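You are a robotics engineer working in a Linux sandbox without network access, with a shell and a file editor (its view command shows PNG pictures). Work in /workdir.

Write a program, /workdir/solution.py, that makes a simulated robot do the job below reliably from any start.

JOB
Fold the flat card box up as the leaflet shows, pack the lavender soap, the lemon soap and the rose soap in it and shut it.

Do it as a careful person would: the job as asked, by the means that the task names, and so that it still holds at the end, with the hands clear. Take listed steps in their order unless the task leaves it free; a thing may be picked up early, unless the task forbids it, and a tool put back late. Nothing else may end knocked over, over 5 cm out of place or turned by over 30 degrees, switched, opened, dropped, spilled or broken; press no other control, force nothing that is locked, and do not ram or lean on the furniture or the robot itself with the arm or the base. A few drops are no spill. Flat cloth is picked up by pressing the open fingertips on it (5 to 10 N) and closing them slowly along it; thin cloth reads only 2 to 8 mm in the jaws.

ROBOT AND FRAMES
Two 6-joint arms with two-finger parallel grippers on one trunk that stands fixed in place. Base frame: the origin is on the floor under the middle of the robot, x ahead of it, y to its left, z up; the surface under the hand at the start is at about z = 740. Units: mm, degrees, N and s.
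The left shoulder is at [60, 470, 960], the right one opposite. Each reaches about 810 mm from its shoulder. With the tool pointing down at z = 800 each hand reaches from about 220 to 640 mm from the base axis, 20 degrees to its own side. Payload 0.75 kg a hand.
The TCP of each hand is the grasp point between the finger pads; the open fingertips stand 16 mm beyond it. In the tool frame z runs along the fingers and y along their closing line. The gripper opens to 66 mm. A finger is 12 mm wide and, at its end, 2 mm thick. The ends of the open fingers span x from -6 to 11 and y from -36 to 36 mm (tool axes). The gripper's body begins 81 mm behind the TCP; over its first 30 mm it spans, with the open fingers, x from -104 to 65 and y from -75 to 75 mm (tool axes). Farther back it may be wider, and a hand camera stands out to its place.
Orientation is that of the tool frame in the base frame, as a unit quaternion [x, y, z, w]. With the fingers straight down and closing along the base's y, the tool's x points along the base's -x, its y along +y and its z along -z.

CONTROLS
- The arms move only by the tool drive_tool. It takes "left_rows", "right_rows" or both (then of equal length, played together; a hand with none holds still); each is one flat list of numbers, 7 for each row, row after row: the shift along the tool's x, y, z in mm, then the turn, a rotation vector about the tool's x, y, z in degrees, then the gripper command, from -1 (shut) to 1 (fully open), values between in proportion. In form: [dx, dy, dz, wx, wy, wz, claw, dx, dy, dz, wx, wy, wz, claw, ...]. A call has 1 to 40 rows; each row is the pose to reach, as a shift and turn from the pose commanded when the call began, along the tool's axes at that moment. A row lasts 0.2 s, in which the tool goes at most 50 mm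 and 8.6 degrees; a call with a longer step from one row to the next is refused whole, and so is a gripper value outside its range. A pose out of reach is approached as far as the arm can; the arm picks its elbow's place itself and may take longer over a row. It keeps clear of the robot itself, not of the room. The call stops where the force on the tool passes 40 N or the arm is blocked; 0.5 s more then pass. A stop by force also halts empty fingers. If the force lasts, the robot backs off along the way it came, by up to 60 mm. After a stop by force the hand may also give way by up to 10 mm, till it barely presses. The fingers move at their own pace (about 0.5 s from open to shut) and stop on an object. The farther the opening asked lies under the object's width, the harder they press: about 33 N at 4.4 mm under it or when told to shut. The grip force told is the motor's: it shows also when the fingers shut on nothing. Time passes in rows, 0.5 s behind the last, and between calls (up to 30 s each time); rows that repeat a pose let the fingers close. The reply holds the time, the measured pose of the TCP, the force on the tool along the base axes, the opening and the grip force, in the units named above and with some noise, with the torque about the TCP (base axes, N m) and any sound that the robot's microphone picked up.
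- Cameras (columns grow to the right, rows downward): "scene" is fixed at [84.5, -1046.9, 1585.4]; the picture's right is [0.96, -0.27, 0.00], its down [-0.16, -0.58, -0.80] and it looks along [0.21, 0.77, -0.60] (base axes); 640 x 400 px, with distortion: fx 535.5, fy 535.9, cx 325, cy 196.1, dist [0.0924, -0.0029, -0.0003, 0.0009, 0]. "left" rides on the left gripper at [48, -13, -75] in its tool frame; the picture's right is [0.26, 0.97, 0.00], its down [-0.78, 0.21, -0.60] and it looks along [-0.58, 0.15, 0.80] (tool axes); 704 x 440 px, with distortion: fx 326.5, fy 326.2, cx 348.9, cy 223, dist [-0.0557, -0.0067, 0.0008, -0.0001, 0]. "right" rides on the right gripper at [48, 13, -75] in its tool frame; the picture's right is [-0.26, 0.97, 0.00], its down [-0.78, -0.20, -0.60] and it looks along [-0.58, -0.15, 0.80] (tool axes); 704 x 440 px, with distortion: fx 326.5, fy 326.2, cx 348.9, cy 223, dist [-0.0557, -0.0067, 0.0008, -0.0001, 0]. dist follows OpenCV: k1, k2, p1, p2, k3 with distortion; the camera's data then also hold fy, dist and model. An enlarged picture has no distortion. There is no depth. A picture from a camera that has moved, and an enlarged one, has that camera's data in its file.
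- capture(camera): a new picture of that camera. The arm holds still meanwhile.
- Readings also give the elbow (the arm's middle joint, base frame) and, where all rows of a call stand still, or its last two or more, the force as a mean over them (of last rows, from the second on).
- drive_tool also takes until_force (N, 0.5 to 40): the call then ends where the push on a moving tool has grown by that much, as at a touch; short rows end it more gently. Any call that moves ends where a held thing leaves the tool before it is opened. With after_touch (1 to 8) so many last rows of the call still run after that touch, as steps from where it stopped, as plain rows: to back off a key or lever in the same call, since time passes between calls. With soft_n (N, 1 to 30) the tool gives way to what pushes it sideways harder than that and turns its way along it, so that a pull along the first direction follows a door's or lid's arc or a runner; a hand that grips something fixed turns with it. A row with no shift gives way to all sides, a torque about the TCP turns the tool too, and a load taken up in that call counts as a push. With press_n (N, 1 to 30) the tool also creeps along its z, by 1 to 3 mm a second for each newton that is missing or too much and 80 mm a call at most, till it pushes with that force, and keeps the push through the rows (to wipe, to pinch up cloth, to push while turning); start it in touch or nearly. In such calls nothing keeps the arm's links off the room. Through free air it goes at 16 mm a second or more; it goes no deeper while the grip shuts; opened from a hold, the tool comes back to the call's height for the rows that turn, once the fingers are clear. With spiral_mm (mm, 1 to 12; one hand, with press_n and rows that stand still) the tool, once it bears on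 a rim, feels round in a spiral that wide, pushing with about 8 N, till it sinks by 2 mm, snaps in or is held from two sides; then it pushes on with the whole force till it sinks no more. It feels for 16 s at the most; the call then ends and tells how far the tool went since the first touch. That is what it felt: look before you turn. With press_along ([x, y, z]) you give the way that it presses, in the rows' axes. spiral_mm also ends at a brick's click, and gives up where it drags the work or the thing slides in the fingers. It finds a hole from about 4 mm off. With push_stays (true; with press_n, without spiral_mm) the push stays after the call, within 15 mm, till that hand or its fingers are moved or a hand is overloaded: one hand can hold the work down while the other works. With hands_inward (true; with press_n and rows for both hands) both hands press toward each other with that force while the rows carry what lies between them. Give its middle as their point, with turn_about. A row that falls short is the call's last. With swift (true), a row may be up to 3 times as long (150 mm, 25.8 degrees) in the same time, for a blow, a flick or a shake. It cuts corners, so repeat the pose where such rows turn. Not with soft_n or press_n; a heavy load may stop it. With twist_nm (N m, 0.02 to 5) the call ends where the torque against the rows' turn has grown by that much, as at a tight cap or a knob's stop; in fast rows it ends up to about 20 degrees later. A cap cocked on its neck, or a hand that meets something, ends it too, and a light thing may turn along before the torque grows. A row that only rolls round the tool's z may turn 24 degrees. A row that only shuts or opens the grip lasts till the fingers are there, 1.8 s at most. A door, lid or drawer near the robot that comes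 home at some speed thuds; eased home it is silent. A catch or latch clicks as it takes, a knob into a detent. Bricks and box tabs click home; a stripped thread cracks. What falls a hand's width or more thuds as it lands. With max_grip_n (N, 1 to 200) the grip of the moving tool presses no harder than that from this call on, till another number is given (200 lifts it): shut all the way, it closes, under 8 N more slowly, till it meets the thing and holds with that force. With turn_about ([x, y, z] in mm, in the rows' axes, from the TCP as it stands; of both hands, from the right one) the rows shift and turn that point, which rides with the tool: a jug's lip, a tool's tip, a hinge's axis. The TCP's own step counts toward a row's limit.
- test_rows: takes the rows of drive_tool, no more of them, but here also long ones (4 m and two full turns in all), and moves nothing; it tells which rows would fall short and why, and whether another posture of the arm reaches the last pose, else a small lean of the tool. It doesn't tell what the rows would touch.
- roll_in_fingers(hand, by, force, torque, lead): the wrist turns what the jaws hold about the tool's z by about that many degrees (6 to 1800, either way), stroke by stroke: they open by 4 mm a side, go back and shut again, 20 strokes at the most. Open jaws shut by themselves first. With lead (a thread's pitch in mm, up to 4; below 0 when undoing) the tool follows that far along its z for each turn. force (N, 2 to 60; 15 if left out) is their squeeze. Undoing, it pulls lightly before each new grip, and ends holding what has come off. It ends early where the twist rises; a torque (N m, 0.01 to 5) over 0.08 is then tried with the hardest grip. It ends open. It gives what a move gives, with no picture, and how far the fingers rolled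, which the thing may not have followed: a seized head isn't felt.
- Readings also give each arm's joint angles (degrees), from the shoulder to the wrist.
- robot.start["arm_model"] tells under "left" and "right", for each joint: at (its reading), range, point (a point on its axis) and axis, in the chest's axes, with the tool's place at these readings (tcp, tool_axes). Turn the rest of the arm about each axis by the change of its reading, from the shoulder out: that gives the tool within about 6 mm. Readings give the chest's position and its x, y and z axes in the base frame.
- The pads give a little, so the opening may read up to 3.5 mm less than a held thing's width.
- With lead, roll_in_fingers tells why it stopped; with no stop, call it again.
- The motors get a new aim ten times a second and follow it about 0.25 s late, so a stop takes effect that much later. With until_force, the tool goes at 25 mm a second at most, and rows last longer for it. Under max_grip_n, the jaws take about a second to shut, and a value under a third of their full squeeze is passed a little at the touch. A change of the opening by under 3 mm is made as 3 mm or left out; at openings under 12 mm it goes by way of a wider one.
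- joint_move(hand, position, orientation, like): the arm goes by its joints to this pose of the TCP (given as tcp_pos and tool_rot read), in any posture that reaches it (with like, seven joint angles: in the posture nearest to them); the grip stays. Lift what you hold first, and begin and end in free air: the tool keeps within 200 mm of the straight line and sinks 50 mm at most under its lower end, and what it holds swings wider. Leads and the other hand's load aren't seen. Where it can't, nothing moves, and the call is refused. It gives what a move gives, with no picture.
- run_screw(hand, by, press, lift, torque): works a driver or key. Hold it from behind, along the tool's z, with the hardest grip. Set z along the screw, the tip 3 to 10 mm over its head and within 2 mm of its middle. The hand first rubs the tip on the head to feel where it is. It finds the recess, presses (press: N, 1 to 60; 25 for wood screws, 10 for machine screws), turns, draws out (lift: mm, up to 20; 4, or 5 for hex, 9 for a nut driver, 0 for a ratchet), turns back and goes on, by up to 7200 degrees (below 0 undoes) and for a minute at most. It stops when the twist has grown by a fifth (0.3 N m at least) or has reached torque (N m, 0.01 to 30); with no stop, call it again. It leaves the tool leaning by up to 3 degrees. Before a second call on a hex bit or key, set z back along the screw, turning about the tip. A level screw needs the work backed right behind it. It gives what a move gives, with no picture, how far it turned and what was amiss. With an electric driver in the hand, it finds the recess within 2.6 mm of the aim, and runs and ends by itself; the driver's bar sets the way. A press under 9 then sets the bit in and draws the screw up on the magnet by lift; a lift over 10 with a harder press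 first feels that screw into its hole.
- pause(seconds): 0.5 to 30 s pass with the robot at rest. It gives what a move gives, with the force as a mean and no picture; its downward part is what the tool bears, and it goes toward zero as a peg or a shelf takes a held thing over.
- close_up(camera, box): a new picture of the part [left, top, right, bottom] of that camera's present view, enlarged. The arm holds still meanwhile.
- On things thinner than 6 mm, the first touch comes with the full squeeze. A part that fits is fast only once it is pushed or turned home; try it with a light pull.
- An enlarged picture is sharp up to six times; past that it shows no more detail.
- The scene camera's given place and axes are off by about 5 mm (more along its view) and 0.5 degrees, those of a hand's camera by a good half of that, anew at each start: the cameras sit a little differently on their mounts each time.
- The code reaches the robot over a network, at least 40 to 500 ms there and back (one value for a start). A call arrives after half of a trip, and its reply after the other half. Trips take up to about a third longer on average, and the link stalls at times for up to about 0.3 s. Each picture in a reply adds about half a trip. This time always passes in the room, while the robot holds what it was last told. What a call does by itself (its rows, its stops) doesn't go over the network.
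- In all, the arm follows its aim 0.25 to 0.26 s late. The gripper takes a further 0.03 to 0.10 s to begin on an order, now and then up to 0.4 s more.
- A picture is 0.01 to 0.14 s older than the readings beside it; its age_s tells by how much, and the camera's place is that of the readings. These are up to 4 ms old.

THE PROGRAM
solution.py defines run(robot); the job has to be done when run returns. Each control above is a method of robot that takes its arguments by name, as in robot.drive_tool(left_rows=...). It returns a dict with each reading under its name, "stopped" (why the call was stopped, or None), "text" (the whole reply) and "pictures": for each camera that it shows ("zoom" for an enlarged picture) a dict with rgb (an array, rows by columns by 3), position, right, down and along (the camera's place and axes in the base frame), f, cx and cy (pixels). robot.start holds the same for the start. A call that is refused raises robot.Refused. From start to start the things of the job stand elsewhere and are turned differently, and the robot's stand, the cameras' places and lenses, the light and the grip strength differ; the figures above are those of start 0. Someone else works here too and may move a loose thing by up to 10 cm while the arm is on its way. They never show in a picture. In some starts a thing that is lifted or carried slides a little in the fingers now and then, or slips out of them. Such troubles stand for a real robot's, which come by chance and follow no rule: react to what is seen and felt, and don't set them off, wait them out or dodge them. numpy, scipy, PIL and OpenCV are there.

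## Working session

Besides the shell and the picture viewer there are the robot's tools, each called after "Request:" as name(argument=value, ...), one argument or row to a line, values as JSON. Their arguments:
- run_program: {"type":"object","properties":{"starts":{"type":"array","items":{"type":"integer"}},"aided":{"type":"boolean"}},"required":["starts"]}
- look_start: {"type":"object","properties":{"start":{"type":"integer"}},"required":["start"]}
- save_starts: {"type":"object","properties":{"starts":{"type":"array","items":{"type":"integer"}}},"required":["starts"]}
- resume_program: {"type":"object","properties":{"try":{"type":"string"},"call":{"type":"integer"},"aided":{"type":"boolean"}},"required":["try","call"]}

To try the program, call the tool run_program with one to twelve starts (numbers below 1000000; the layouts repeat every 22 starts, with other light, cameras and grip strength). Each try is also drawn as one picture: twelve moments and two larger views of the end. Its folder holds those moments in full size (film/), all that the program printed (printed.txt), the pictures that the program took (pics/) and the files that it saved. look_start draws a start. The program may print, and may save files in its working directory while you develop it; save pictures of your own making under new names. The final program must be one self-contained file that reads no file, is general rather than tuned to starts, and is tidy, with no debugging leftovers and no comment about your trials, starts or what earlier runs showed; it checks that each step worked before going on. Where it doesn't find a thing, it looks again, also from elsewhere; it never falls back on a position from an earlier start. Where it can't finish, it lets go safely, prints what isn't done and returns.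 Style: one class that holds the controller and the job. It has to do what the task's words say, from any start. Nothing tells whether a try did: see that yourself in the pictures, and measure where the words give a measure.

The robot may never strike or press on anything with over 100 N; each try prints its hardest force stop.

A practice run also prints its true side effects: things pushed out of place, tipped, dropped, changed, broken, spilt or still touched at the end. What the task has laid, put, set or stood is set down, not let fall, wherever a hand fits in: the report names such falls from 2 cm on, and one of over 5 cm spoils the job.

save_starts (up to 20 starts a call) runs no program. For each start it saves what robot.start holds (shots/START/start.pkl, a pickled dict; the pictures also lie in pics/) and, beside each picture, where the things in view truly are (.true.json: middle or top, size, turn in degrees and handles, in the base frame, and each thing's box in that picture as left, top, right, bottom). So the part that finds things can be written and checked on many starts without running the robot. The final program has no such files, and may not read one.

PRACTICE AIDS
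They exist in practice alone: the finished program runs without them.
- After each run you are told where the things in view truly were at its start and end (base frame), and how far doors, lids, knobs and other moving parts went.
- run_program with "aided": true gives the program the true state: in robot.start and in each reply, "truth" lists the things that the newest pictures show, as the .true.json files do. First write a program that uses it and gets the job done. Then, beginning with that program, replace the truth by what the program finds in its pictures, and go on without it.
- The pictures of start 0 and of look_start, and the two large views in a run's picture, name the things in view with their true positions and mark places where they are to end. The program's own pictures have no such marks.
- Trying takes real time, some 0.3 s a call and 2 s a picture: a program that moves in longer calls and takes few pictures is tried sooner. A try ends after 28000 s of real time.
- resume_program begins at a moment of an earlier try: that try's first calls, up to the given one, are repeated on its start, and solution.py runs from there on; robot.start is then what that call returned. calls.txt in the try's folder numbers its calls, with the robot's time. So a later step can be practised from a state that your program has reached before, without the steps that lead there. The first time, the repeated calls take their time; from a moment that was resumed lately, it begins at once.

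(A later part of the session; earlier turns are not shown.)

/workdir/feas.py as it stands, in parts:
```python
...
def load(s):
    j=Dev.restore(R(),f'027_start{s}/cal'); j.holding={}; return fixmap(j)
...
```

```bash
cd /workdir; cat src/7_pack.py src/8_shut.py src/9_job.py
```

```text
    # ------------------------------------------------------------------ the soaps

    def soap_scores(self, view, name, poses):
        """How well a view shows a soap whose top lies in these poses: by its outline and its ends' hue."""
        light = np.log(view.rgb + 4)

        def colours(points):
            pixels = np.round(self.project(view.lens, view.pose, apply(poses, points))).astype(int)
            return light[pixels[..., 1].clip(0, len(light) - 1), pixels[..., 0].clip(0, light.shape[1] - 1)]

        outline = np.array([(x, y, 0) for x in (-30, -15, 0, 15, 30) for y in (-23, 23)]
                           + [(x, y, 0) for x in (-37.5, 37.5) for y in (-15, 0, 15)])
        outward = np.trunc(outline / SOAP * 2)
        facing = apply(inv(poses), view.pose[:3, 3]) @ outward.T > abs(outline * outward).sum(1) + 15
        foot = outline - facing[..., None] * SOAP[2] * UP
        within = colours(foot + np.where(facing[..., None], 4 * UP - outward, -2.5 * outward))
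        contrast = np.linalg.norm(within - colours(foot + 2.5 * outward), axis=-1)
        band = colours([(x, y, 0) for x in (-14, 0, 14) for y in (-18, -10, 10, 18)])
        white = np.sort(band, 1)[:, 6:].mean(1)
        score = np.tanh(contrast / .35).mean(1) * np.clip(2 - 6 * (white - np.sort(band, 1)[:, 2]).max(1), 0, 1)
        for side in (-1, 1):
            ends = colours([(side * x, y, 0) for x in (25, 29, 33) for y in (-17, 0, 17)]).mean(1) - white
            tint = ends[:, ::2] - ends[:, 1:2]
            score *= (np.clip((28 - abs((heading(tint) - HUES[name] + 180) % 360 - 180)) / 10, 0, 1)
                      * np.clip(np.linalg.norm(tint, axis=1) / .02, 0, 1) * (ends[:, 1] > -.4))
        return score

    def find_soaps(self, view, base=BOARD):
        """The poses of the tops of the soaps that a view shows, if they lie so high above the table."""
        red, green, blue = np.moveaxis(view.rgb / (np.median(view.rgb[view.table], 0) if view.table.any() else 128), -1, 0)
        pale = (green > .85) & (red > 1.02 * green) & (blue > 1.04 * green)
        points = MAP.reshape(-1, 3) * [1, 1, 0] + (self.box[2, 3] + base + SOAP[2]) * UP
        points = points[(self.sample(pale, self.project(view.lens, view.pose, points)) > .5)
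                        & (self.lookup(self.tall, points) > 0) & (self.lookup(self.top, points) > -30)]
        rough = np.tile(rz(np.arange(0, 180, 10)), (len(points), 1, 1))
        rough[:, :3, 3] = np.repeat(points, 18, 0)
        found, soaps = [], {}
        for name in HUES if len(points) else ():
            poses = rough
            for step in (2, 1, .5, 0):
                scores = self.soap_scores(view, name, poses)
                best = poses[scores.argmax()]
                poses = np.array([best @ shift(x, y, 0) @ rz(turn)
                                  for x, y, turn in product(np.arange(-2, 3) * step, repeat=3)])
            found.append((scores.max(), name, best))
        for score, name, pose in sorted(found, key=lambda soap: -soap[0]):
            if score > .55 and all(np.linalg.norm((pose - other)[:3, 3]) > 35 for other in soaps.values()):
                soaps[name] = pose
        return soaps

    def see_soap(self, view, name):
        """Notes where a hand's view shows a soap, on the board or lower, and the others; tells whether it does."""
        soaps = self.find_soaps(view)
        if name in soaps:
            ring = apply(soaps[name], [(x, y, -SOAP[2]) for x, y in product((-30, 0, 30), (-33, 33))])
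            if self.sample(view.table | view.card, self.project(view.lens, view.pose, ring)).mean() > .6:
                soaps[name] = self.find_soaps(view, CARD / 2).get(name, shift(0, 0, -BOARD) @ soaps[name])
        self.soaps.update({other: pose for other, pose in soaps.items() if other not in self.packed})
        return name in soaps

    def seek_soap(self, name):
        """Looks for a soap where it was last seen, then where the scene camera shows it, then all round."""
        def places():
            if name in self.soaps:
                yield self.soaps.pop(name)[:3, 3]
            self.park(*HANDS)
            if pose := [pose for other, pose in self.find_soaps(self.capture('scene')).items() if other == name]:
                yield pose[0][:3, 3]
            yield from apply(self.box, [(x, y, 30) for y in (200, 0, 360) for x in (0, 170, -170)])

        for place in places():
            hand = self.nearest_hand(place)
            self.park(OTHER[hand])
            square = place + np.array([(x, y, 0) for x, y in product(range(-80, 81, 40), repeat=2)])
            if place[0] > PLATE_FRONT and self.see_soap(self.view_from(hand, square, near=190, far=280), name):
                return
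        raise Trouble(f'the {name} soap is not to be seen')

    @staticmethod
    def nearest_hand(point):
        return min(HANDS, key=lambda hand: np.linalg.norm(point - SHOULDER[hand]))

    def grip_margins(self, hand, poses, gap, box, name):
        """The margins that poses at a soap leave, and those straight above them."""
        q, _, margin = self.postures(hand, np.array([poses, shift(0, 0, LIFT) @ poses]), gap, np.zeros(3),
                                     self.panel_frames(box), 10)
        centres, radii = self.spheres(hand, np.nan_to_num(q), gap)
        for other in self.other_soaps(box, name):
            margin = np.minimum(margin, (self.off_soap(other, centres) - radii).min(-1))
        return margin.min(0)

    def other_soaps(self, box, name):
        return [pose for other, pose in self.soaps.items() if other != name] + [box @ p for p in self.packed.values()]

    def soap_room(self, top, box, name):
        """How far a soap in this pose would keep from the others."""
        outline = apply(top, [(x, y, -10) for x, y in product(np.linspace(-37, 37, 7), (-23, 0, 23))])
        return min([self.off_soap(other, outline).min() for other in self.other_soaps(box, name)], default=99)

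    def soap_plan(self, box, name):
        """The steepest grip with which a hand can take a soap to a free slot of the box; its keys are the two poses."""
        top, best = self.soaps[name], (-np.inf, Plan())
        slots = [slot for slot in box @ SLOTS if self.soap_room(slot, box, name) > 15][:max(2 - len(self.packed), 1)]
        for hand in HANDS:
            taking = self.grip_margins(hand, top @ GRIPS, OPEN, box, name)
            for slot, turn in product(slots if taking.max() > 0 else (), (0, 180)):
                margin = np.minimum(taking, self.grip_margins(hand, slot @ rz(turn) @ GRIPS, SOAP[1] + 8, box, name))
                merit = np.where(margin > 0, 10 * np.minimum(margin, 6) - GRIP_EFFORTS, -np.inf)
                i = merit.argmax()
                if merit[i] > best[0]:
                    best = merit[i], Plan(margin[i], hand, (GRIPS[i], rz(turn) @ GRIPS[i]), inv(box) @ slot)
        return best[1]

    def draw_soap(self, name):
        """Draws a soap with a fingertip to where it can be gripped from above; tells whether there was such a way."""
        top = self.soaps[name]
        hand, middle = self.nearest_hand(top[:3, 3]), top[:3, 3]
        outward = heading(middle - SHOULDER[hand])
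        poses = np.array([tip_at(middle, pointing(outward + sway, tilt, roll)) for tilt, sway, roll in
                          product(range(0, 61, 6), (0, 20, -20, 40, -40, 120, -120), (90, -90))])
        for way, far in product((top[:3, 1], -top[:3, 1], -rz(outward)[:3, 0]), range(30, 260, 15)):
            steps = [shift(*way * far * t) for t in np.linspace(0, 1, 7)]
            if (self.grip_margins(hand, steps[-1] @ top @ GRIPS[:4], OPEN, self.box, name).max() > 12
                    and np.linalg.norm((middle + way * far - SHOULDER[hand])[:2]) < 570
                    and min(self.soap_room(step @ top, self.box, name) for step in steps) > 8):
                margin = np.min([self.grip_margins(hand, step @ poses, 0, self.box, name) for step in steps], axis=0)
                if margin.max() > 3:
                    self.park(OTHER[hand])
                    moved = self.drag(hand, inv(self.box) @ poses[margin.clip(max=10).argmax()], way * far, 4.)
                    self.soaps[name] = shift(*moved) @ top
                    return True
        return False

    def set_down(self, hand, pose):
        """Lowers a held soap from above a pose till it bears, and lets go of it."""
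        gap = self.gap[hand]
        self.move({hand: [Way(shift(0, 0, 8) @ pose, gap)]})
        self.move({hand: [Way(pose, gap), Way(pose, gap, -4 * UP), Way(pose, gap)]}, speed=15)
        self.move({hand: [Way(pose, SOAP[1] + 8)] * 2 + [Way(shift(0, 0, LIFT) @ pose, SOAP[1] + 8)]})

    def fetch_soap(self, name):
        """Takes a soap to a slot of the box, unless a last look shows that it has been moved."""
        plan, top, gap = self.arrange(self.soap_plan, name), self.soaps[name], SOAP[1] - 10
        hand = plan.hand
        self.park(OTHER[hand])
        self.travel(hand, Way(shift(0, 0, LIFT) @ top @ plan.keys[0], OPEN))
        if not self.see_soap(self.capture(hand), name):
            return
        seen = min((self.soaps[name] @ rz(turn) for turn in (0, 180)), key=lambda pose: abs(pose - top).sum())
        if np.linalg.norm(to_vector(inv(top) @ seen)) > 10:
            return
        take, put = seen @ plan.keys[0], self.box @ plan.hold @ plan.keys[1]
        self.move({hand: [Way(shift(0, 0, 30) @ take, OPEN), Way(take, OPEN)]})
        self.move({hand: [Way(take, gap)] * 4}, max_grip_n=200)
        if abs(self.reply[hand + '_opening'] - SOAP[1]) > 5:
            self.move({hand: [Way(take, OPEN), Way(shift(0, 0, LIFT) @ take, OPEN)]})
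            raise Trouble(f'the {name} soap is not between the fingers')
        del self.soaps[name]
        try:
            self.move({hand: [Way(shift(0, 0, LIFT) @ take, gap)]})
            self.travel(hand, Way(shift(0, 0, LIFT) @ put, gap))
        except Trouble:
            self.travel(hand, Way(shift(0, 0, LIFT) @ take, gap))
            self.set_down(hand, take)
            raise
        if self.reply[hand + '_opening'] < SOAP[1] - 6:
            raise Trouble(f'the {name} soap has slipped out')
        self.set_down(hand, put)
        self.soaps[name] = self.box @ plan.hold

    def pack(self, name):
        """Works a soap toward the box till it is seen lying in it."""
        self.let_go()
        for _ in range(6):
            self.seek_soap(name)
            top = self.soaps[name]
            corners = apply(inv(self.box) @ top, [(x, y, 0) for x, y in product(*zip(-SOAP[:2] / 2, SOAP[:2] / 2))])
            if (abs(corners[:, :2]) < 92).all():
                self.packed[name] = inv(self.box) @ self.soaps.pop(name)
                return
            steep = max(self.grip_margins(hand, top @ GRIPS[:4], OPEN, self.box, name).max() for hand in HANDS)
            if steep >= 8 or self.soap_plan(self.box, name).margin > 3 or not self.draw_soap(name):
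                self.fetch_soap(name)
        raise Trouble(f'the {name} soap does not get into the box')

    # ------------------------------------------------------------------ shutting the lid

    def tuck_path(self, hand, box):
        """The best path, with its margin, on which a fingertip pushes the hanging flap in behind the front wall."""
        paths = np.array([[tip_at([along, y, z], HINGE['front wall'] @ rx(sway) @ pointing(180, lean, flip))
                           for y, z in ((135, 105), (104, 80), (77, 77), (80, 59), (112, 68), (135, 105))]
                          for lean, sway, along, flip in product((45, 52, 36), (0, 20, -20, 35, -35), (0, 30, -30), (90, -90))])
        panels = self.panel_frames(box, **{'back wall': 90, 'lid': 77, 'flap': 108})
        margins = self.postures(hand, box @ paths, 0, np.zeros(3), panels, 10)[2].min(1).clip(max=6)
        return margins.max(), paths[margins.argmax()]

    def lid_plan(self, box, step):
        plan = self.best_plan(box, step)
        return plan._replace(margin=min(plan.margin, 2 * self.tuck_path(OTHER[plan.hand], box)[0])) if plan.hand else plan

    def swing_lid(self):
        """Swings the lid over with one hand, tucks the flap in with the other, and presses the lid home."""
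        plan = self.arrange(self.lid_plan, Step(self.lid_options(), LID, LID[:2]))
        hand, other, lowering = plan.hand, OTHER[plan.hand], plan.keys[-7]
        self.perform(plan._replace(keys=plan.keys[:-7]))
        path, forward = self.box @ self.tuck_path(other, self.box)[1], self.box[:3, 1]
        self.travel(other, Way(path[0], 0))
        self.move({other: [Way(path[1], 0)]})
        self.move({other: [Way(path[2], 0, -2 * forward)]}, speed=20)
        self.move({other: [Way(path[3], 0, -2 * forward)],
                   hand: [Way(self.box @ lowering.pose, 0, self.box[:3, :3] @ lowering.force + forward)]}, speed=15)
        self.move({other: [Way(pose, 0) for pose in path[4:]]})
        self.follow(hand, plan.keys[-6:])
        self.park(other)
        return hand

    # ------------------------------------------------------------------ the job

    def fold(self, *steps):
        """Makes one of these folds, whichever suits the box's place; returns the hand that made it."""
        plan = self.arrange(self.any_plan, steps)
        self.perform(plan)
        return plan.hand

    def expect(self, least, *hinges):
        slope = sum(self.angles[name] for name in hinges)
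        if slope < least:
            raise Trouble(f'the {hinges[-1]} has come to only {slope:.0f} degrees')

    def raise_side(self, name):
        """Bends a side far over, so that it springs back to upright; the floor turns its ears outward."""
        ears = [ear for ear in EARS if PANELS[ear].parent == name]
        hand = self.fold(Step(self.wall_options(name, 156, 90, 11, 5.5), [name, *ears], [name]))
        self.angles.update(dict.fromkeys(ears, -36.))
        self.look(hand, name)
        self.angles.update(dict.fromkeys(ears, -36. * (self.angles[name] > 75)))
        self.expect(84, name)

    def turn_in_ear(self):
        self.fold(*(Step(self.twist_options(name, {name: 153}, {name: 90}, (33, 7.3), (90, 78, 102), FLAT_SPOTS, (0, 18, 34)),
                         [name, PANELS[name].parent], [name]) for name in EARS if name not in self.folded))
        self.folded.add(self.doubtful[-1])

    def raise_front(self):
        hand = self.fold(Step(self.wall_options('front wall', 112, 57, 10, 3.5), FRONT, FRONT[:1]))
        self.angles.update({'front wall': 42., 'wall top': 2., 'inner wall': 0.})
        self.look(hand, 'front wall')
        self.expect(34, 'front wall')
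        self.clicks = 0

    def roll_front(self):
        self.fold(Step(self.roll_options(), FRONT + EARS[:2], FRONT))

    def seat_tabs(self):
        for along in (0, 45, -45):
            self.fold(Step(self.seat_options(along), FRONT + EARS[:2], ()))
            if self.clicks >= 2:
                return
        raise Trouble('the tabs of the inner wall have not clicked home')

    def raise_back(self):
        hand = self.fold(Step(self.wall_options('back wall', 103, 52, 8, 1.3, 8), LID, LID[:1]))
        self.angles.update({'back wall': 36., 'lid': 5., 'flap': 1.})
        self.look(hand, 'back wall')
        self.expect(24, 'back wall')

    def fold_wing(self):
        hand = self.fold(*(Step(self.twist_options(name, {name: 160}, {name: 90}, (27, 58), (48, 55, 62)),
                                [name, 'flap', 'lid'], ['back wall', name]) for name in WINGS if name not in self.folded))
        self.look(hand, 'back wall')
        self.folded.add(self.doubtful[-1])

    def fold_flap(self):
        """Folds the flap only so far that it stays springy: its friction is what keeps the lid shut."""
        wall = self.angles['back wall']
        options = self.twist_options('flap', {'flap': 134, 'back wall': wall - 12, 'lid': 0},
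                                     {'flap': 76, 'back wall': wall - 6, 'lid': 4}, (22, 0), (0, 20, -20, 35, -35))
        self.look(self.fold(Step(options, LID, ['back wall', 'flap'])), 'back wall')

    def pack_soaps(self):
        """Packs the soaps in their order; one that gives trouble waits till the others are out of its way."""
        for name in [name for name in self.order if name not in self.packed]:
            self.order.append(self.order.pop(self.order.index(name)))
            self.pack(name)

    def shut(self):
        self.look(self.swing_lid(), 'lid')
        self.expect(175, 'back wall', 'lid')

    def withdraw(self):
        """Takes the hands off the work, the one that holds the card last, and parks them."""
        for hand in sorted(HANDS, key=lambda hand: hand in self.holding):
            pose, gap = self.tool(hand), max(self.gap[hand], 30)
            if hand not in self.holding and self.clearance(hand, self.ik(hand, pose), gap, self.panel_frames()) < 20:
                back = max(pose @ shift(0, 0, -45), shift(0, 0, 45) @ pose,
                           key=lambda pose: self.postures(hand, pose[None], gap, np.zeros(3), tips=0)[2][0] > 0)
                self.move({hand: [Way(pose, gap), Way(back, gap)]})
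            self.let_go(hand)
        self.park(*HANDS)

    def attempt(self, step, tries=6):
        """Does a step, and after trouble begins it anew from a fresh look; tells whether it worked."""
        self.doubtful = ()
        for again in range(tries):
            try:
                if again:
                    self.withdraw()
                if again and self.room is not None:
                    crease = self.crease(self.doubtful[-1]) if self.doubtful else np.eye(4)
                    self.look(self.nearest_hand((self.box @ crease)[:3, 3]), *self.doubtful)
                step()
                return True
            except (Trouble, self.robot.Refused) as trouble:
                print(f'Trouble: {trouble}')
        return False

    def steps(self):
        return [('find the blank', self.get_bearings),
                *(('raise a side', partial(self.raise_side, name)) for name in SIDES),
                *[('turn in an ear', self.turn_in_ear)] * len(EARS),
                ('raise the front wall', self.raise_front),
                ('roll the inner wall over', self.roll_front),
                ('click its tabs home', self.seat_tabs),
                ('raise the back wall', self.raise_back),
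                *[('fold a wing of the lid', self.fold_wing)] * len(WINGS),
                ('fold the flap', self.fold_flap),
                ('pack the soaps', self.pack_soaps),
                ('shut the lid', self.shut)]

    def do_job(self):
        steps = self.steps()
        while steps and self.attempt(steps[0][1]):
            steps.pop(0)
        with suppress(Trouble, self.robot.Refused):
            self.withdraw()
        print('Not done: ' + '; '.join(step[0] for step in steps) if steps else 'The box is folded, packed and shut.')


def run(robot):
    BoxPacker(robot).do_job()
```

```bash
cd /workdir; cat devj.py dryjob.py build.sh r.sh ed.py
```

```text
from sol import *
import sol, pickle, time, traceback
from dev import Rec
np.set_printoptions(precision=1,suppress=True,linewidth=200)
def short(k): return ''.join(w[0] for w in k.split())
TRUE={'side+':'left side','side-':'right side','front ear+':'left front ear','front ear-':'right front ear','back ear+':'left back ear','back ear-':'right back ear','front wall':'front wall','wall top':'wall top','inner wall':'inner wall','back wall':'back wall','lid':'lid','wing+':'left lid wing','wing-':'right lid wing','flap':'lid flap'}
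class Dev(BoxPacker):
    calls=0
    def n(s): return s.calls+len(s.robot.log)-1
    def check(s,name):
        d={k:v for k,v in s.__dict__.items() if k not in('robot','reply')}; d['calls']=s.n(); pickle.dump(d,open(f'{name}.pkl','wb')); print('checkpoint',name,'call',s.n(),'t',s.reply['time_s'])
    @classmethod
    def restore(c,robot,f):
        s=c.__new__(c); s.__dict__.update(pickle.load(open('/workdir/runs/'+f+'.pkl','rb'))); s.robot=robot; s.reply=robot.start; [s.__dict__.setdefault(k,{}) for k in('soaps','packed')]; s.__dict__.setdefault('pinching',dict.fromkeys(HANDS,False)); s.__dict__.setdefault('unsure',set()); s.scene0=s.__dict__.get('scene0'); return s
    def show(s,r,tag=''):
        t={x['name'].replace('flat card box','').strip():x for x in r.get('truth',[])}; b=t.get('',{})
        s.true={k:v['now'] for k,v in t.items() if 'now' in v}
        if t: print('  truth',tag,b.get('centre'),b.get('yaw'),b.get('tilt'),{short(k):round(v) for k,v in s.true.items() if abs(v)>.9})
        return t
    def zoom(s,p=(0,0,30),w=450,tag=''):
        cam=s.scene0; C=s.camera_pose(cam); P=apply(s.box,p); u=s.project(s.lens(cam),C,P); r=w/2/apply(inv(C),P)[2]*cam['f']; u=np.clip(u,[r,r*.62],[640-r,400-r*.62])
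        return s.show(s.robot.close_up(camera='scene',box=[int(u[0]-r),int(u[1]-r*.62),int(u[0]+r),int(u[1]+r*.62)]),tag)
    def adopt(s):
        for k,v in TRUE.items():
            if v in s.true: s.angles[k]=s.true[v]
    def pose(s): return np.r_[s.box[:3,3],heading(s.box[:3,0])]
    def tip(s,h,tip=TIP): return apply(inv(s.box)@s.tool(h),tip)
    def read(s,r):
        BoxPacker.read(s,r)
        odd=[k for k in r if not k.startswith(('left_','right_','chest','time','text','pictures','stopped','truth','arm_model')) and 'allow a turn' not in k and 'stops so far' not in k]
        if r['stopped'] or odd: print('  !',r['time_s'],r['stopped'],{k:r[k] for k in odd})
    def savemap(s):
        im=np.zeros(MAP.shape[:2]+(3,),np.uint8); im[s.room>0]=(90,160,90); im[s.tall<0]=255; im[s.footprint(s.box)]=(130,180,220); cv2.imwrite('map.png',cv2.resize(im[::-1,::-1],None,fx=2,fy=2,interpolation=0))
def session(robot,f,ck=None):
    robot=Rec(robot); t0=time.time()
    if ck: j=Dev.restore(robot,ck)
    else: j=Dev(robot); j.scene0={k:v for k,v in robot.start['pictures']['scene'].items() if k!='rgb'}
    try: f(j)
    except Exception: print(traceback.format_exc()[-700:])
    finally: robot.save(); print('end t',j.reply['time_s'],'real',round(time.time()-t0))
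def note(s,hand,key,extra):
    d=apply(inv(s.box)@s.tool(hand),TIP)-apply(key.pose,TIP)
    print('   ',{k[:7]:round(v) for k,v in key.angles.items()},'err',d,'extra %.1f'%extra,'F',np.array(s.reply[hand+'_contact_force'])@s.box[:3,:3],'hold',apply(inv(s.box)@s.tool(OTHER[hand]),TIP))
    if getattr(s,'watch',None) and key.angles and int(list(key.angles.values())[0]) in s.watch[2]: s.zoom(*s.watch[:2])
Dev.note=note
def upright(j,h,x,y):
    p=apply(j.box,[x,y,CARD]); return inv(j.box)@tip_at(p,pointing(heading(p-SHOULDER[h]),0,0))
def descr(j,p):
    print('plan',round(p.margin,1),p.hand,'hold',apply(p.hold,TIP),'tilt %.0f'%np.degrees(np.arccos(-p.hold[2,2])),'q',j.ik(p.hand,j.box@p.keys[len(p.keys)//2].pose),j.ik(OTHER[p.hand],j.box@p.hold))
def why(j,box,keys,moving):
    poses,gaps,forces=(np.array(c) for c in list(zip(*keys))[:3]); still={n:f for n,f in j.panel_frames(box).items() if n not in moving}
    for h in HANDS:
        q=j.ik(h,box@poses); c=q+j.yielding(h,q,forces@box[:3,:3].T); I=lambda a:np.nan_to_num(a,nan=-99).round().astype(int)
        print(h,'ease',I(j.ease(q)),'\n  robot',I(np.minimum(j.off_robot(h,q),j.off_robot(h,c))),'\n  env',I(j.clearance(h,q,gaps,None,6)),'\n  panels',I(j.clearance(h,q,gaps,still,6)),q[4])
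def near_zoom(s,hand,P,w=90):
    lens,size=s.optics[hand]; u=s.project(lens,s.tool(hand)@s.mount[hand],P); u=np.clip(u,[w,w*.62],[size[0]-w,size[1]-w*.62])
    return s.show(s.robot.close_up(camera=hand,box=[int(u[0]-w),int(u[1]-w*.62),int(u[0]+w),int(u[1]+w*.62)]))
Dev.near_zoom=near_zoom
def ang(s,name):
    r=s.robot.close_up(camera='scene',box=s.zbox(apply(s.panel_frames()[name],[20,0,0]),260))
    t={x['name'].replace('flat card box','').strip():x for x in r.get('truth',[])}; return t.get(TRUE[name],{}).get('now'),t.get('',{}).get('tilt')
def zbox(s,P,w):
    cam=s.scene0; C=s.camera_pose(cam); u=s.project(s.lens(cam),C,P); r=w/2/apply(inv(C),P)[2]*cam['f']; u=np.clip(u,[r,r*.62],[640-r,400-r*.62]); return [int(u[0]-r),int(u[1]-r*.62),int(u[0]+r),int(u[1]+r*.62)]
Dev.ang=ang; Dev.zbox=zbox
def truth(s,tag='',p=(0,0,30),w=520):
    t=s.zoom(p,w,tag); print('   model',s.pose(),{short(k)+k[-1]:round(v) for k,v in s.angles.items() if abs(v)>.9},'t',s.reply['time_s']); return t
Dev.truth=truth

def brief(s,hand,key,extra):
    if key.track is None: return
    d=apply(inv(s.box)@s.tool(hand),TIP)-apply(key.pose,TIP)
    print(' %d:%.0f/%.0f/%.0f'%(list(key.angles.values())[-1],-d@key.track,extra,np.linalg.norm(s.reply[hand+'_contact_force'])),end='')
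Dev.brief=brief; Dev.full=note; Dev.note=brief
_carry,_slide=Dev.carry,Dev.slide
def carry(s,h,g,goal): print('carry',h,goal[:2,3],heading(goal[:3,0])); _carry(s,h,g,goal)
def slide(s,h,g,goal): print('slide',h,goal[:2,3]); _slide(s,h,g,goal); print(' slid to',s.pose())
Dev.carry,Dev.slide=carry,slide
_drag=Dev.drag
def drag(s,h,hold,w,f): r=_drag(s,h,hold,w,f); print('drag',h,w,'->',r,'tilt %.0f'%np.degrees(np.arccos(-hold[2,2]))); return r
Dev.drag=drag
def soaps(s,p=(60,150,30),w=700):
    import sys
    so=sys.stdout; sys.stdout=open('/dev/null','w'); t=s.zoom(p,w); sys.stdout=so
    print('   true',{k.split()[0]:(v['centre'],v['yaw'],v.get('tilt')) for k,v in t.items() if 'soap' in k},'\n   seen',{k:np.r_[v[:3,3],heading(v[:3,0])] for k,v in {**s.soaps,**{k:s.box@v for k,v in s.packed.items()}}.items()},'t',s.reply['time_s'])
Dev.soaps_truth=soaps
def quiet_truth(s,p=(0,60,40),w=400):
    import sys
    so=sys.stdout; sys.stdout=open('/dev/null','w'); s.zoom(p,w); sys.stdout=so; return s.true
def tr(s,names,**k):
    t=quiet_truth(s,**k); return [t.get(TRUE[n]) for n in names]
Dev.tr=tr
def verbose(names,p=(0,60,40),w=400):
    def nt(s,hand,key,extra):
        d=apply(inv(s.box)@s.tool(hand),TIP)-apply(key.pose,TIP)
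        print('   ',[round(v) for k,v in key.angles.items()],'err',d,'ex %.1f'%extra,'F %.0f'%np.linalg.norm(s.reply[hand+'_contact_force']),'gap',s.reply[hand+'_opening'],s.tr(names,p=p,w=w))
    Dev.note=nt
"""Whole job against a kinematic stand-in (perfect folds), to find planning failures. usage: dryjob.py start [dx dy]"""
import sys,os,json; sys.path.insert(0,'/workdir')
from feas import *
import devj
class Refused(Exception): pass
class Fake:
    Refused=Refused
    def __init__(s): s.start={'time_s':0}; s.t=0; s.j=None; s.log=[0]
    def reply(s):
        s.log.append(0)
        r={'time_s':round(s.t,1),'stopped':None,'pictures':{}}
        for h in HANDS:
            q=s.j.aim[h]; M=s.j.fk(h,q); r[h+'_joint angles']=list(np.insert(q,2,0)); r[h+'_tcp_pos']=M[:3,3]; r[h+'_tool_rot']=Rotation.from_matrix(M[:3,:3]).as_quat(); r[h+'_contact_force']=[0,0,0]; r[h+'_opening']=45 if s.j.gap[h]==36 else s.j.gap[h]; r[h+'_grip_force']=0
        return r
    def drive_tool(s,**k): s.t+=.9+.2*max(len(k.get(h+'_rows',[])) for h in HANDS)/7; return s.reply()
    def joint_move(s,**k): return s.reply()
    def pause(s,seconds): s.t+=seconds; return s.reply()
class Dry(Dev):
    def capture(s,c): s.robot.t+=.5
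    def locate(s,v,h=()): return True
    def check_grip(s,*a): s.clicks=2
    def note(s,*a): pass
    def see_soap(s,v,name):
        s.soaps.setdefault(name,s.lastsoap); return True
    def seek_soap(s,name): s.lastsoap=s.soaps[name]; Dev.seek_soap(s,name)
    def perform(s,p): print(p.hinges,end=' '); descr(s,p); Dev.perform(s,p)
    def get_bearings(s): pass
    def attempt(s,step,tries=3):
        t=time.time(); print('>>',getattr(step,'args',None) or step.__name__); r=Dev.attempt(s,step,tries); print('   cpu %.1f t %.0f'%(time.time()-t,s.robot.t),s.pose()); return r
def true_soaps(st):
    t=json.load(open(f'/workdir/shots/{st}/pics/000_scene.true.json')); t=t if isinstance(t,list) else t['things']
    return {x['name'].split()[0]:shift(*x['centre'][:2],774.)@rz(x['yaw']) for x in t if x['name'].endswith(' soap')},[x for x in t if x['name']=='flat card box'][0]
def make(base,st=None):
    f=Fake(); j=Dry.restore(f,f'027_start{base}/cal'); f.j=j; j.holding={}; fixmap(j); j.clicks=0; j.watched=False; j.order=list(HUES)
    a,b=j.lookup(j.tall,apply(j.box,[0,-85,0])+np.multiply.outer([100,-100],np.eye(2,3))); j.lean=.47*np.r_[unit(b-a),0]
    j.soaps,b=true_soaps(st or base); j.box=shift(*b['centre'][:2],j.box[2,3])@rz(b['yaw']+180)
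    top=cv2.fillConvexPoly(np.zeros(j.room.shape,np.uint8),cv2.convexHull(np.argwhere(j.room>0)[:,::-1].astype(np.int32)),1)>0
    j.top,j.room=distance_map(~top),distance_map(top&(j.room<0)&(MAP[...,0]>186)); j.folded=set(); j.doubtful=(); return j
if __name__=='__main__':
    make(*map(int,sys.argv[1:])).do_job()
#!/bin/bash
cd /workdir; cat src/*.py > sol.py; python3 -c "import sol"
#!/bin/bash
# r.sh cols width pattern slice : sheet of the newest run's pictures
d=${D:-$(ls -d /workdir/runs/* | tail -1)}; cd /workdir; python3 -c "
from tools import *
fs=sorted(glob.glob('$d/pics/*${3:-zoom}*.png'))[${4:-:}]
sheet(fs,'s',${1:-4},${2:-440})"
def sub(f,*pairs):
    s=open(f).read()
    for a,b in zip(pairs[::2],pairs[1::2]):
        assert s.count(a)==1,(f,a,s.count(a)); s=s.replace(a,b)
    open(f,'w').write(s)
```

```bash
cd /workdir; cat /tmp/b.py; cat feas.py | head -40; python3 - <<'E'
import json
for st in range(22):
    t=json.load(open(f'/workdir/shots/{st}/pics/000_scene.true.json')); t=t if isinstance(t,list) else t['things']
    print(st,[(x['name'][:8],[round(v) for v in x['centre'][:2]],round(x['yaw'])) for x in t if x['name'].endswith('soap') or x['name']=='flat card box' or 'board' in x['name']])
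E
```

```text
import sys; sys.path.insert(0,'/workdir')
from fmap import *
j=make(6)
for _ in stages(j): pass
j.box=shift(325,-80,j.box[2,3])@rz(15)
_f=Dry.fetch_soap
def f(s,n): print('fetch',n,s.soaps[n][:3,3],s.soap_plan(s.box,n)[:2],{k:v[:2,3] for k,v in s.packed.items()}); _f(s,n)
Dry.fetch_soap=f
j.places=lambda P=j.places:[p for _,p in zip(range(600),P())]
try: j.pack_soaps()
except Trouble as e: print(e)
for n in j.soaps:
    print(n,j.soaps[n][:3,3],heading(j.soaps[n][:3,0]),[j.grip_margins(h,j.soaps[n]@GRIPS,OPEN,j.box,n).max() for h in HANDS],[j.grip_margins(h,j.soaps[n]@GRIPS[:4],OPEN,j.box,n).max() for h in HANDS])
for s in SLOTS: print(s[:2,3],j.soap_room(j.box@s,j.box,'x'),[max(j.grip_margins(h,j.box@s@rz(t)@GRIPS,54,j.box,'x').max() for t in (0,180)).round() for h in HANDS])
from devj import *
class R: start={}
def fixmap(j):
    hull=np.zeros(j.room.shape,np.uint8); cv2.fillConvexPoly(hull,cv2.convexHull(np.argwhere(j.room>0)[:,::-1].astype(np.int32)),1)
    j.room=distance_map(~((j.room>0)|((hull>0)&(MAP[...,0]<PLATE_FRONT+15)))); j.tall=distance_map((j.tall<0)&(MAP[...,0]-MAP[...,1]>400)); return j
def load(s):
    j=Dev.restore(R(),f'027_start{s}/cal'); j.holding={}; return fixmap(j)
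def fmap(j,f,yaws,xs=range(400,299,-15),ys=range(-150,-226,-15)):
    for x in xs:
        row=[]
        for yaw in yaws:
            t=''
            for y in ys:
                box=shift(x,y,j.box[2,3])@rz(yaw)
                if j.card_room(box)<8: t+=' #'; continue
                m=f(box); t+=' .' if m<=0 else '%2d'%min(m,9)
            row.append(t)
        yield f'{x:4d}'+' |'.join(row)
def fam(n): return [n,n.replace('side','front ear'),n.replace('side','back ear')]
FRONT=['front wall','wall top','inner wall']; LID=['back wall','lid','wing+','wing-','flap']; EARS=['front ear+','front ear-','back ear+','back ear-']
def steps(j):
    yield 'side+',j.side_options('side+',140),fam('side+'); j.angles['side+']=90
    yield 'side-',j.side_options('side-',140),fam('side-'); j.angles['side-']=90
    for n in EARS: yield n,j.twist_options(n,153,90,33,15),[n,"side"+n[-1]]; j.angles[n]=90
    yield 'front',j.chain_options('front wall',100.8,8,34,(-76,-25,0,25,76)),FRONT; j.angles['front wall']=58
    yield 'roll',j.roll_options(),FRONT+EARS[:2]; j.angles.update(dict.fromkeys(FRONT,90))
    yield 'lid',j.chain_options('back wall',270.1,6,42,(-55,0,55)),LID
def work(a):
    s,k,yaws=a; j=load(s)
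    for i,(n,o,mv) in enumerate(steps(j)):
        if i==k: t=time.time(); m=j.best_plan(j.box,Step(o,mv)).margin; return f'{s} {n} here {m:.0f} {time.time()-t:.2f}s\n'+'\n'.join(fmap(j,lambda b:j.best_plan(b,Step(o,mv)).margin,yaws))
if __name__=='__main__':
    import multiprocessing as mp,sys
    with mp.Pool() as p:
        for t in p.map(work,[(s,int(k),(-45,-35,-25,-15,-5,5) if s!=4 else (-30,-15,0,15)) for s in map(int,sys.argv[1].split(',')) for k in sys.argv[2].split(',')]): print(t)
0 [('flat car', [330, -50], -180), ('lavender', [237, 271], -80), ('lemon so', [316, 281], -85), ('rose soa', [396, 290], -79), ('soap boa', [316, 281], -83)]
1 [('flat car', [339, -127], 135), ('lavender', [496, 158], -131), ('lemon so', [553, 102], -136), ('rose soa', [610, 46], -130)]
2 [('flat car', [339, -127], 135), ('lavender', [513, 192], -134), ('lemon so', [568, 134], -139), ('rose soa', [623, 76], -133), ('soap boa', [568, 134], -137)]
3 [('flat car', [330, 0], -180), ('lavender', [235, 309], -81), ('lemon so', [315, 317], -86), ('rose soa', [394, 325], -80), ('soap boa', [315, 317], -84)]
4 [('flat car', [330, 0], -180), ('lavender', [239, 316], -78), ('lemon so', [318, 330], -83), ('rose soa', [397, 343], -77)]
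5 [('flat car', [330, 0], -180), ('lavender', [249, 334], -95), ('lemon so', [329, 324], -100), ('rose soa', [408, 313], -94), ('soap boa', [329, 324], -98)]
6 [('flat car', [268, -198], 135), ('lavender', [416, 95], -129), ('lemon so', [475, 41], -134), ('rose soa', [534, -13], -128), ('soap boa', [475, 41], -132)]
7 [('flat car', [268, -198], 135), ('lavender', [454, 103], -137), ('lemon so', [505, 42], -142), ('rose soa', [556, -20], -136), ('soap boa', [505, 42], -140)]
8 [('flat car', [339, -127], 135), ('lavender', [520, 178], -129), ('lemon so', [579, 125], -134), ('rose soa', [639, 71], -128)]
9 [('flat car', [339, -127], 135), ('lavender', [513, 165], -127), ('lemon so', [575, 114], -132), ('rose soa', [636, 63], -126), ('soap boa', [575, 114], -130)]
10 [('flat car', [268, -198], 135), ('lavender', [430, 106], -126), ('lemon so', [492, 56], -131), ('rose soa', [555, 6], -125)]
11 [('flat car', [268, -198], 135), ('lavender', [443, 120], -128), ('lemon so', [504, 68], -133), ('rose soa', [564, 15], -127), ('soap boa', [504, 68], -131)]
12 [('flat car', [258, -189], 135), ('lavender', [437, 85], -117), ('lemon so', [507, 44], -122), ('rose soa', [576, 4], -116), ('soap boa', [507, 44], -120)]
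13 [('flat car', [332, -127], 135), ('lavender', [552, 109], -57), ('lemon so', [622, 149], -62), ('rose soa', [691, 189], -56)]
14 [('flat car', [330, -50], -180), ('lavender', [221, 258], -85), ('lemon so', [301, 261], -90), ('rose soa', [381, 264], -84), ('soap boa', [301, 261], -88)]
15 [('flat car', [269, -198], 135), ('lavender', [436, 122], -138), ('lemon so', [486, 60], -143), ('rose soa', [536, -2], -137), ('soap boa', [486, 60], -141)]
16 [('flat car', [339, -127], 135), ('lavender', [516, 179], -135), ('lemon so', [570, 119], -140), ('rose soa', [624, 60], -134)]
17 [('flat car', [269, -198], 135), ('lavender', [432, 108], -126), ('lemon so', [494, 58], -131), ('rose soa', [556, 7], -125), ('soap boa', [494, 58], -129)]
18 [('flat car', [339, -127], 135), ('lavender', [510, 181], -140), ('lemon so', [558, 117], -145), ('rose soa', [605, 53], -139)]
19 [('flat car', [339, -127], 135), ('lavender', [526, 192], -136), ('lemon so', [579, 132], -141), ('rose soa', [632, 72], -135), ('soap boa', [579, 132], -139)]
20 [('flat car', [339, -127], 135), ('lavender', [489, 161], -133), ('lemon so', [545, 103], -138), ('rose soa', [600, 46], -132)]
21 [('flat car', [317, -5], -179), ('lavender', [246, 315], -86), ('lemon so', [326, 317], -91), ('rose soa', [406, 318], -85), ('soap boa', [326, 317], -89)]
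```

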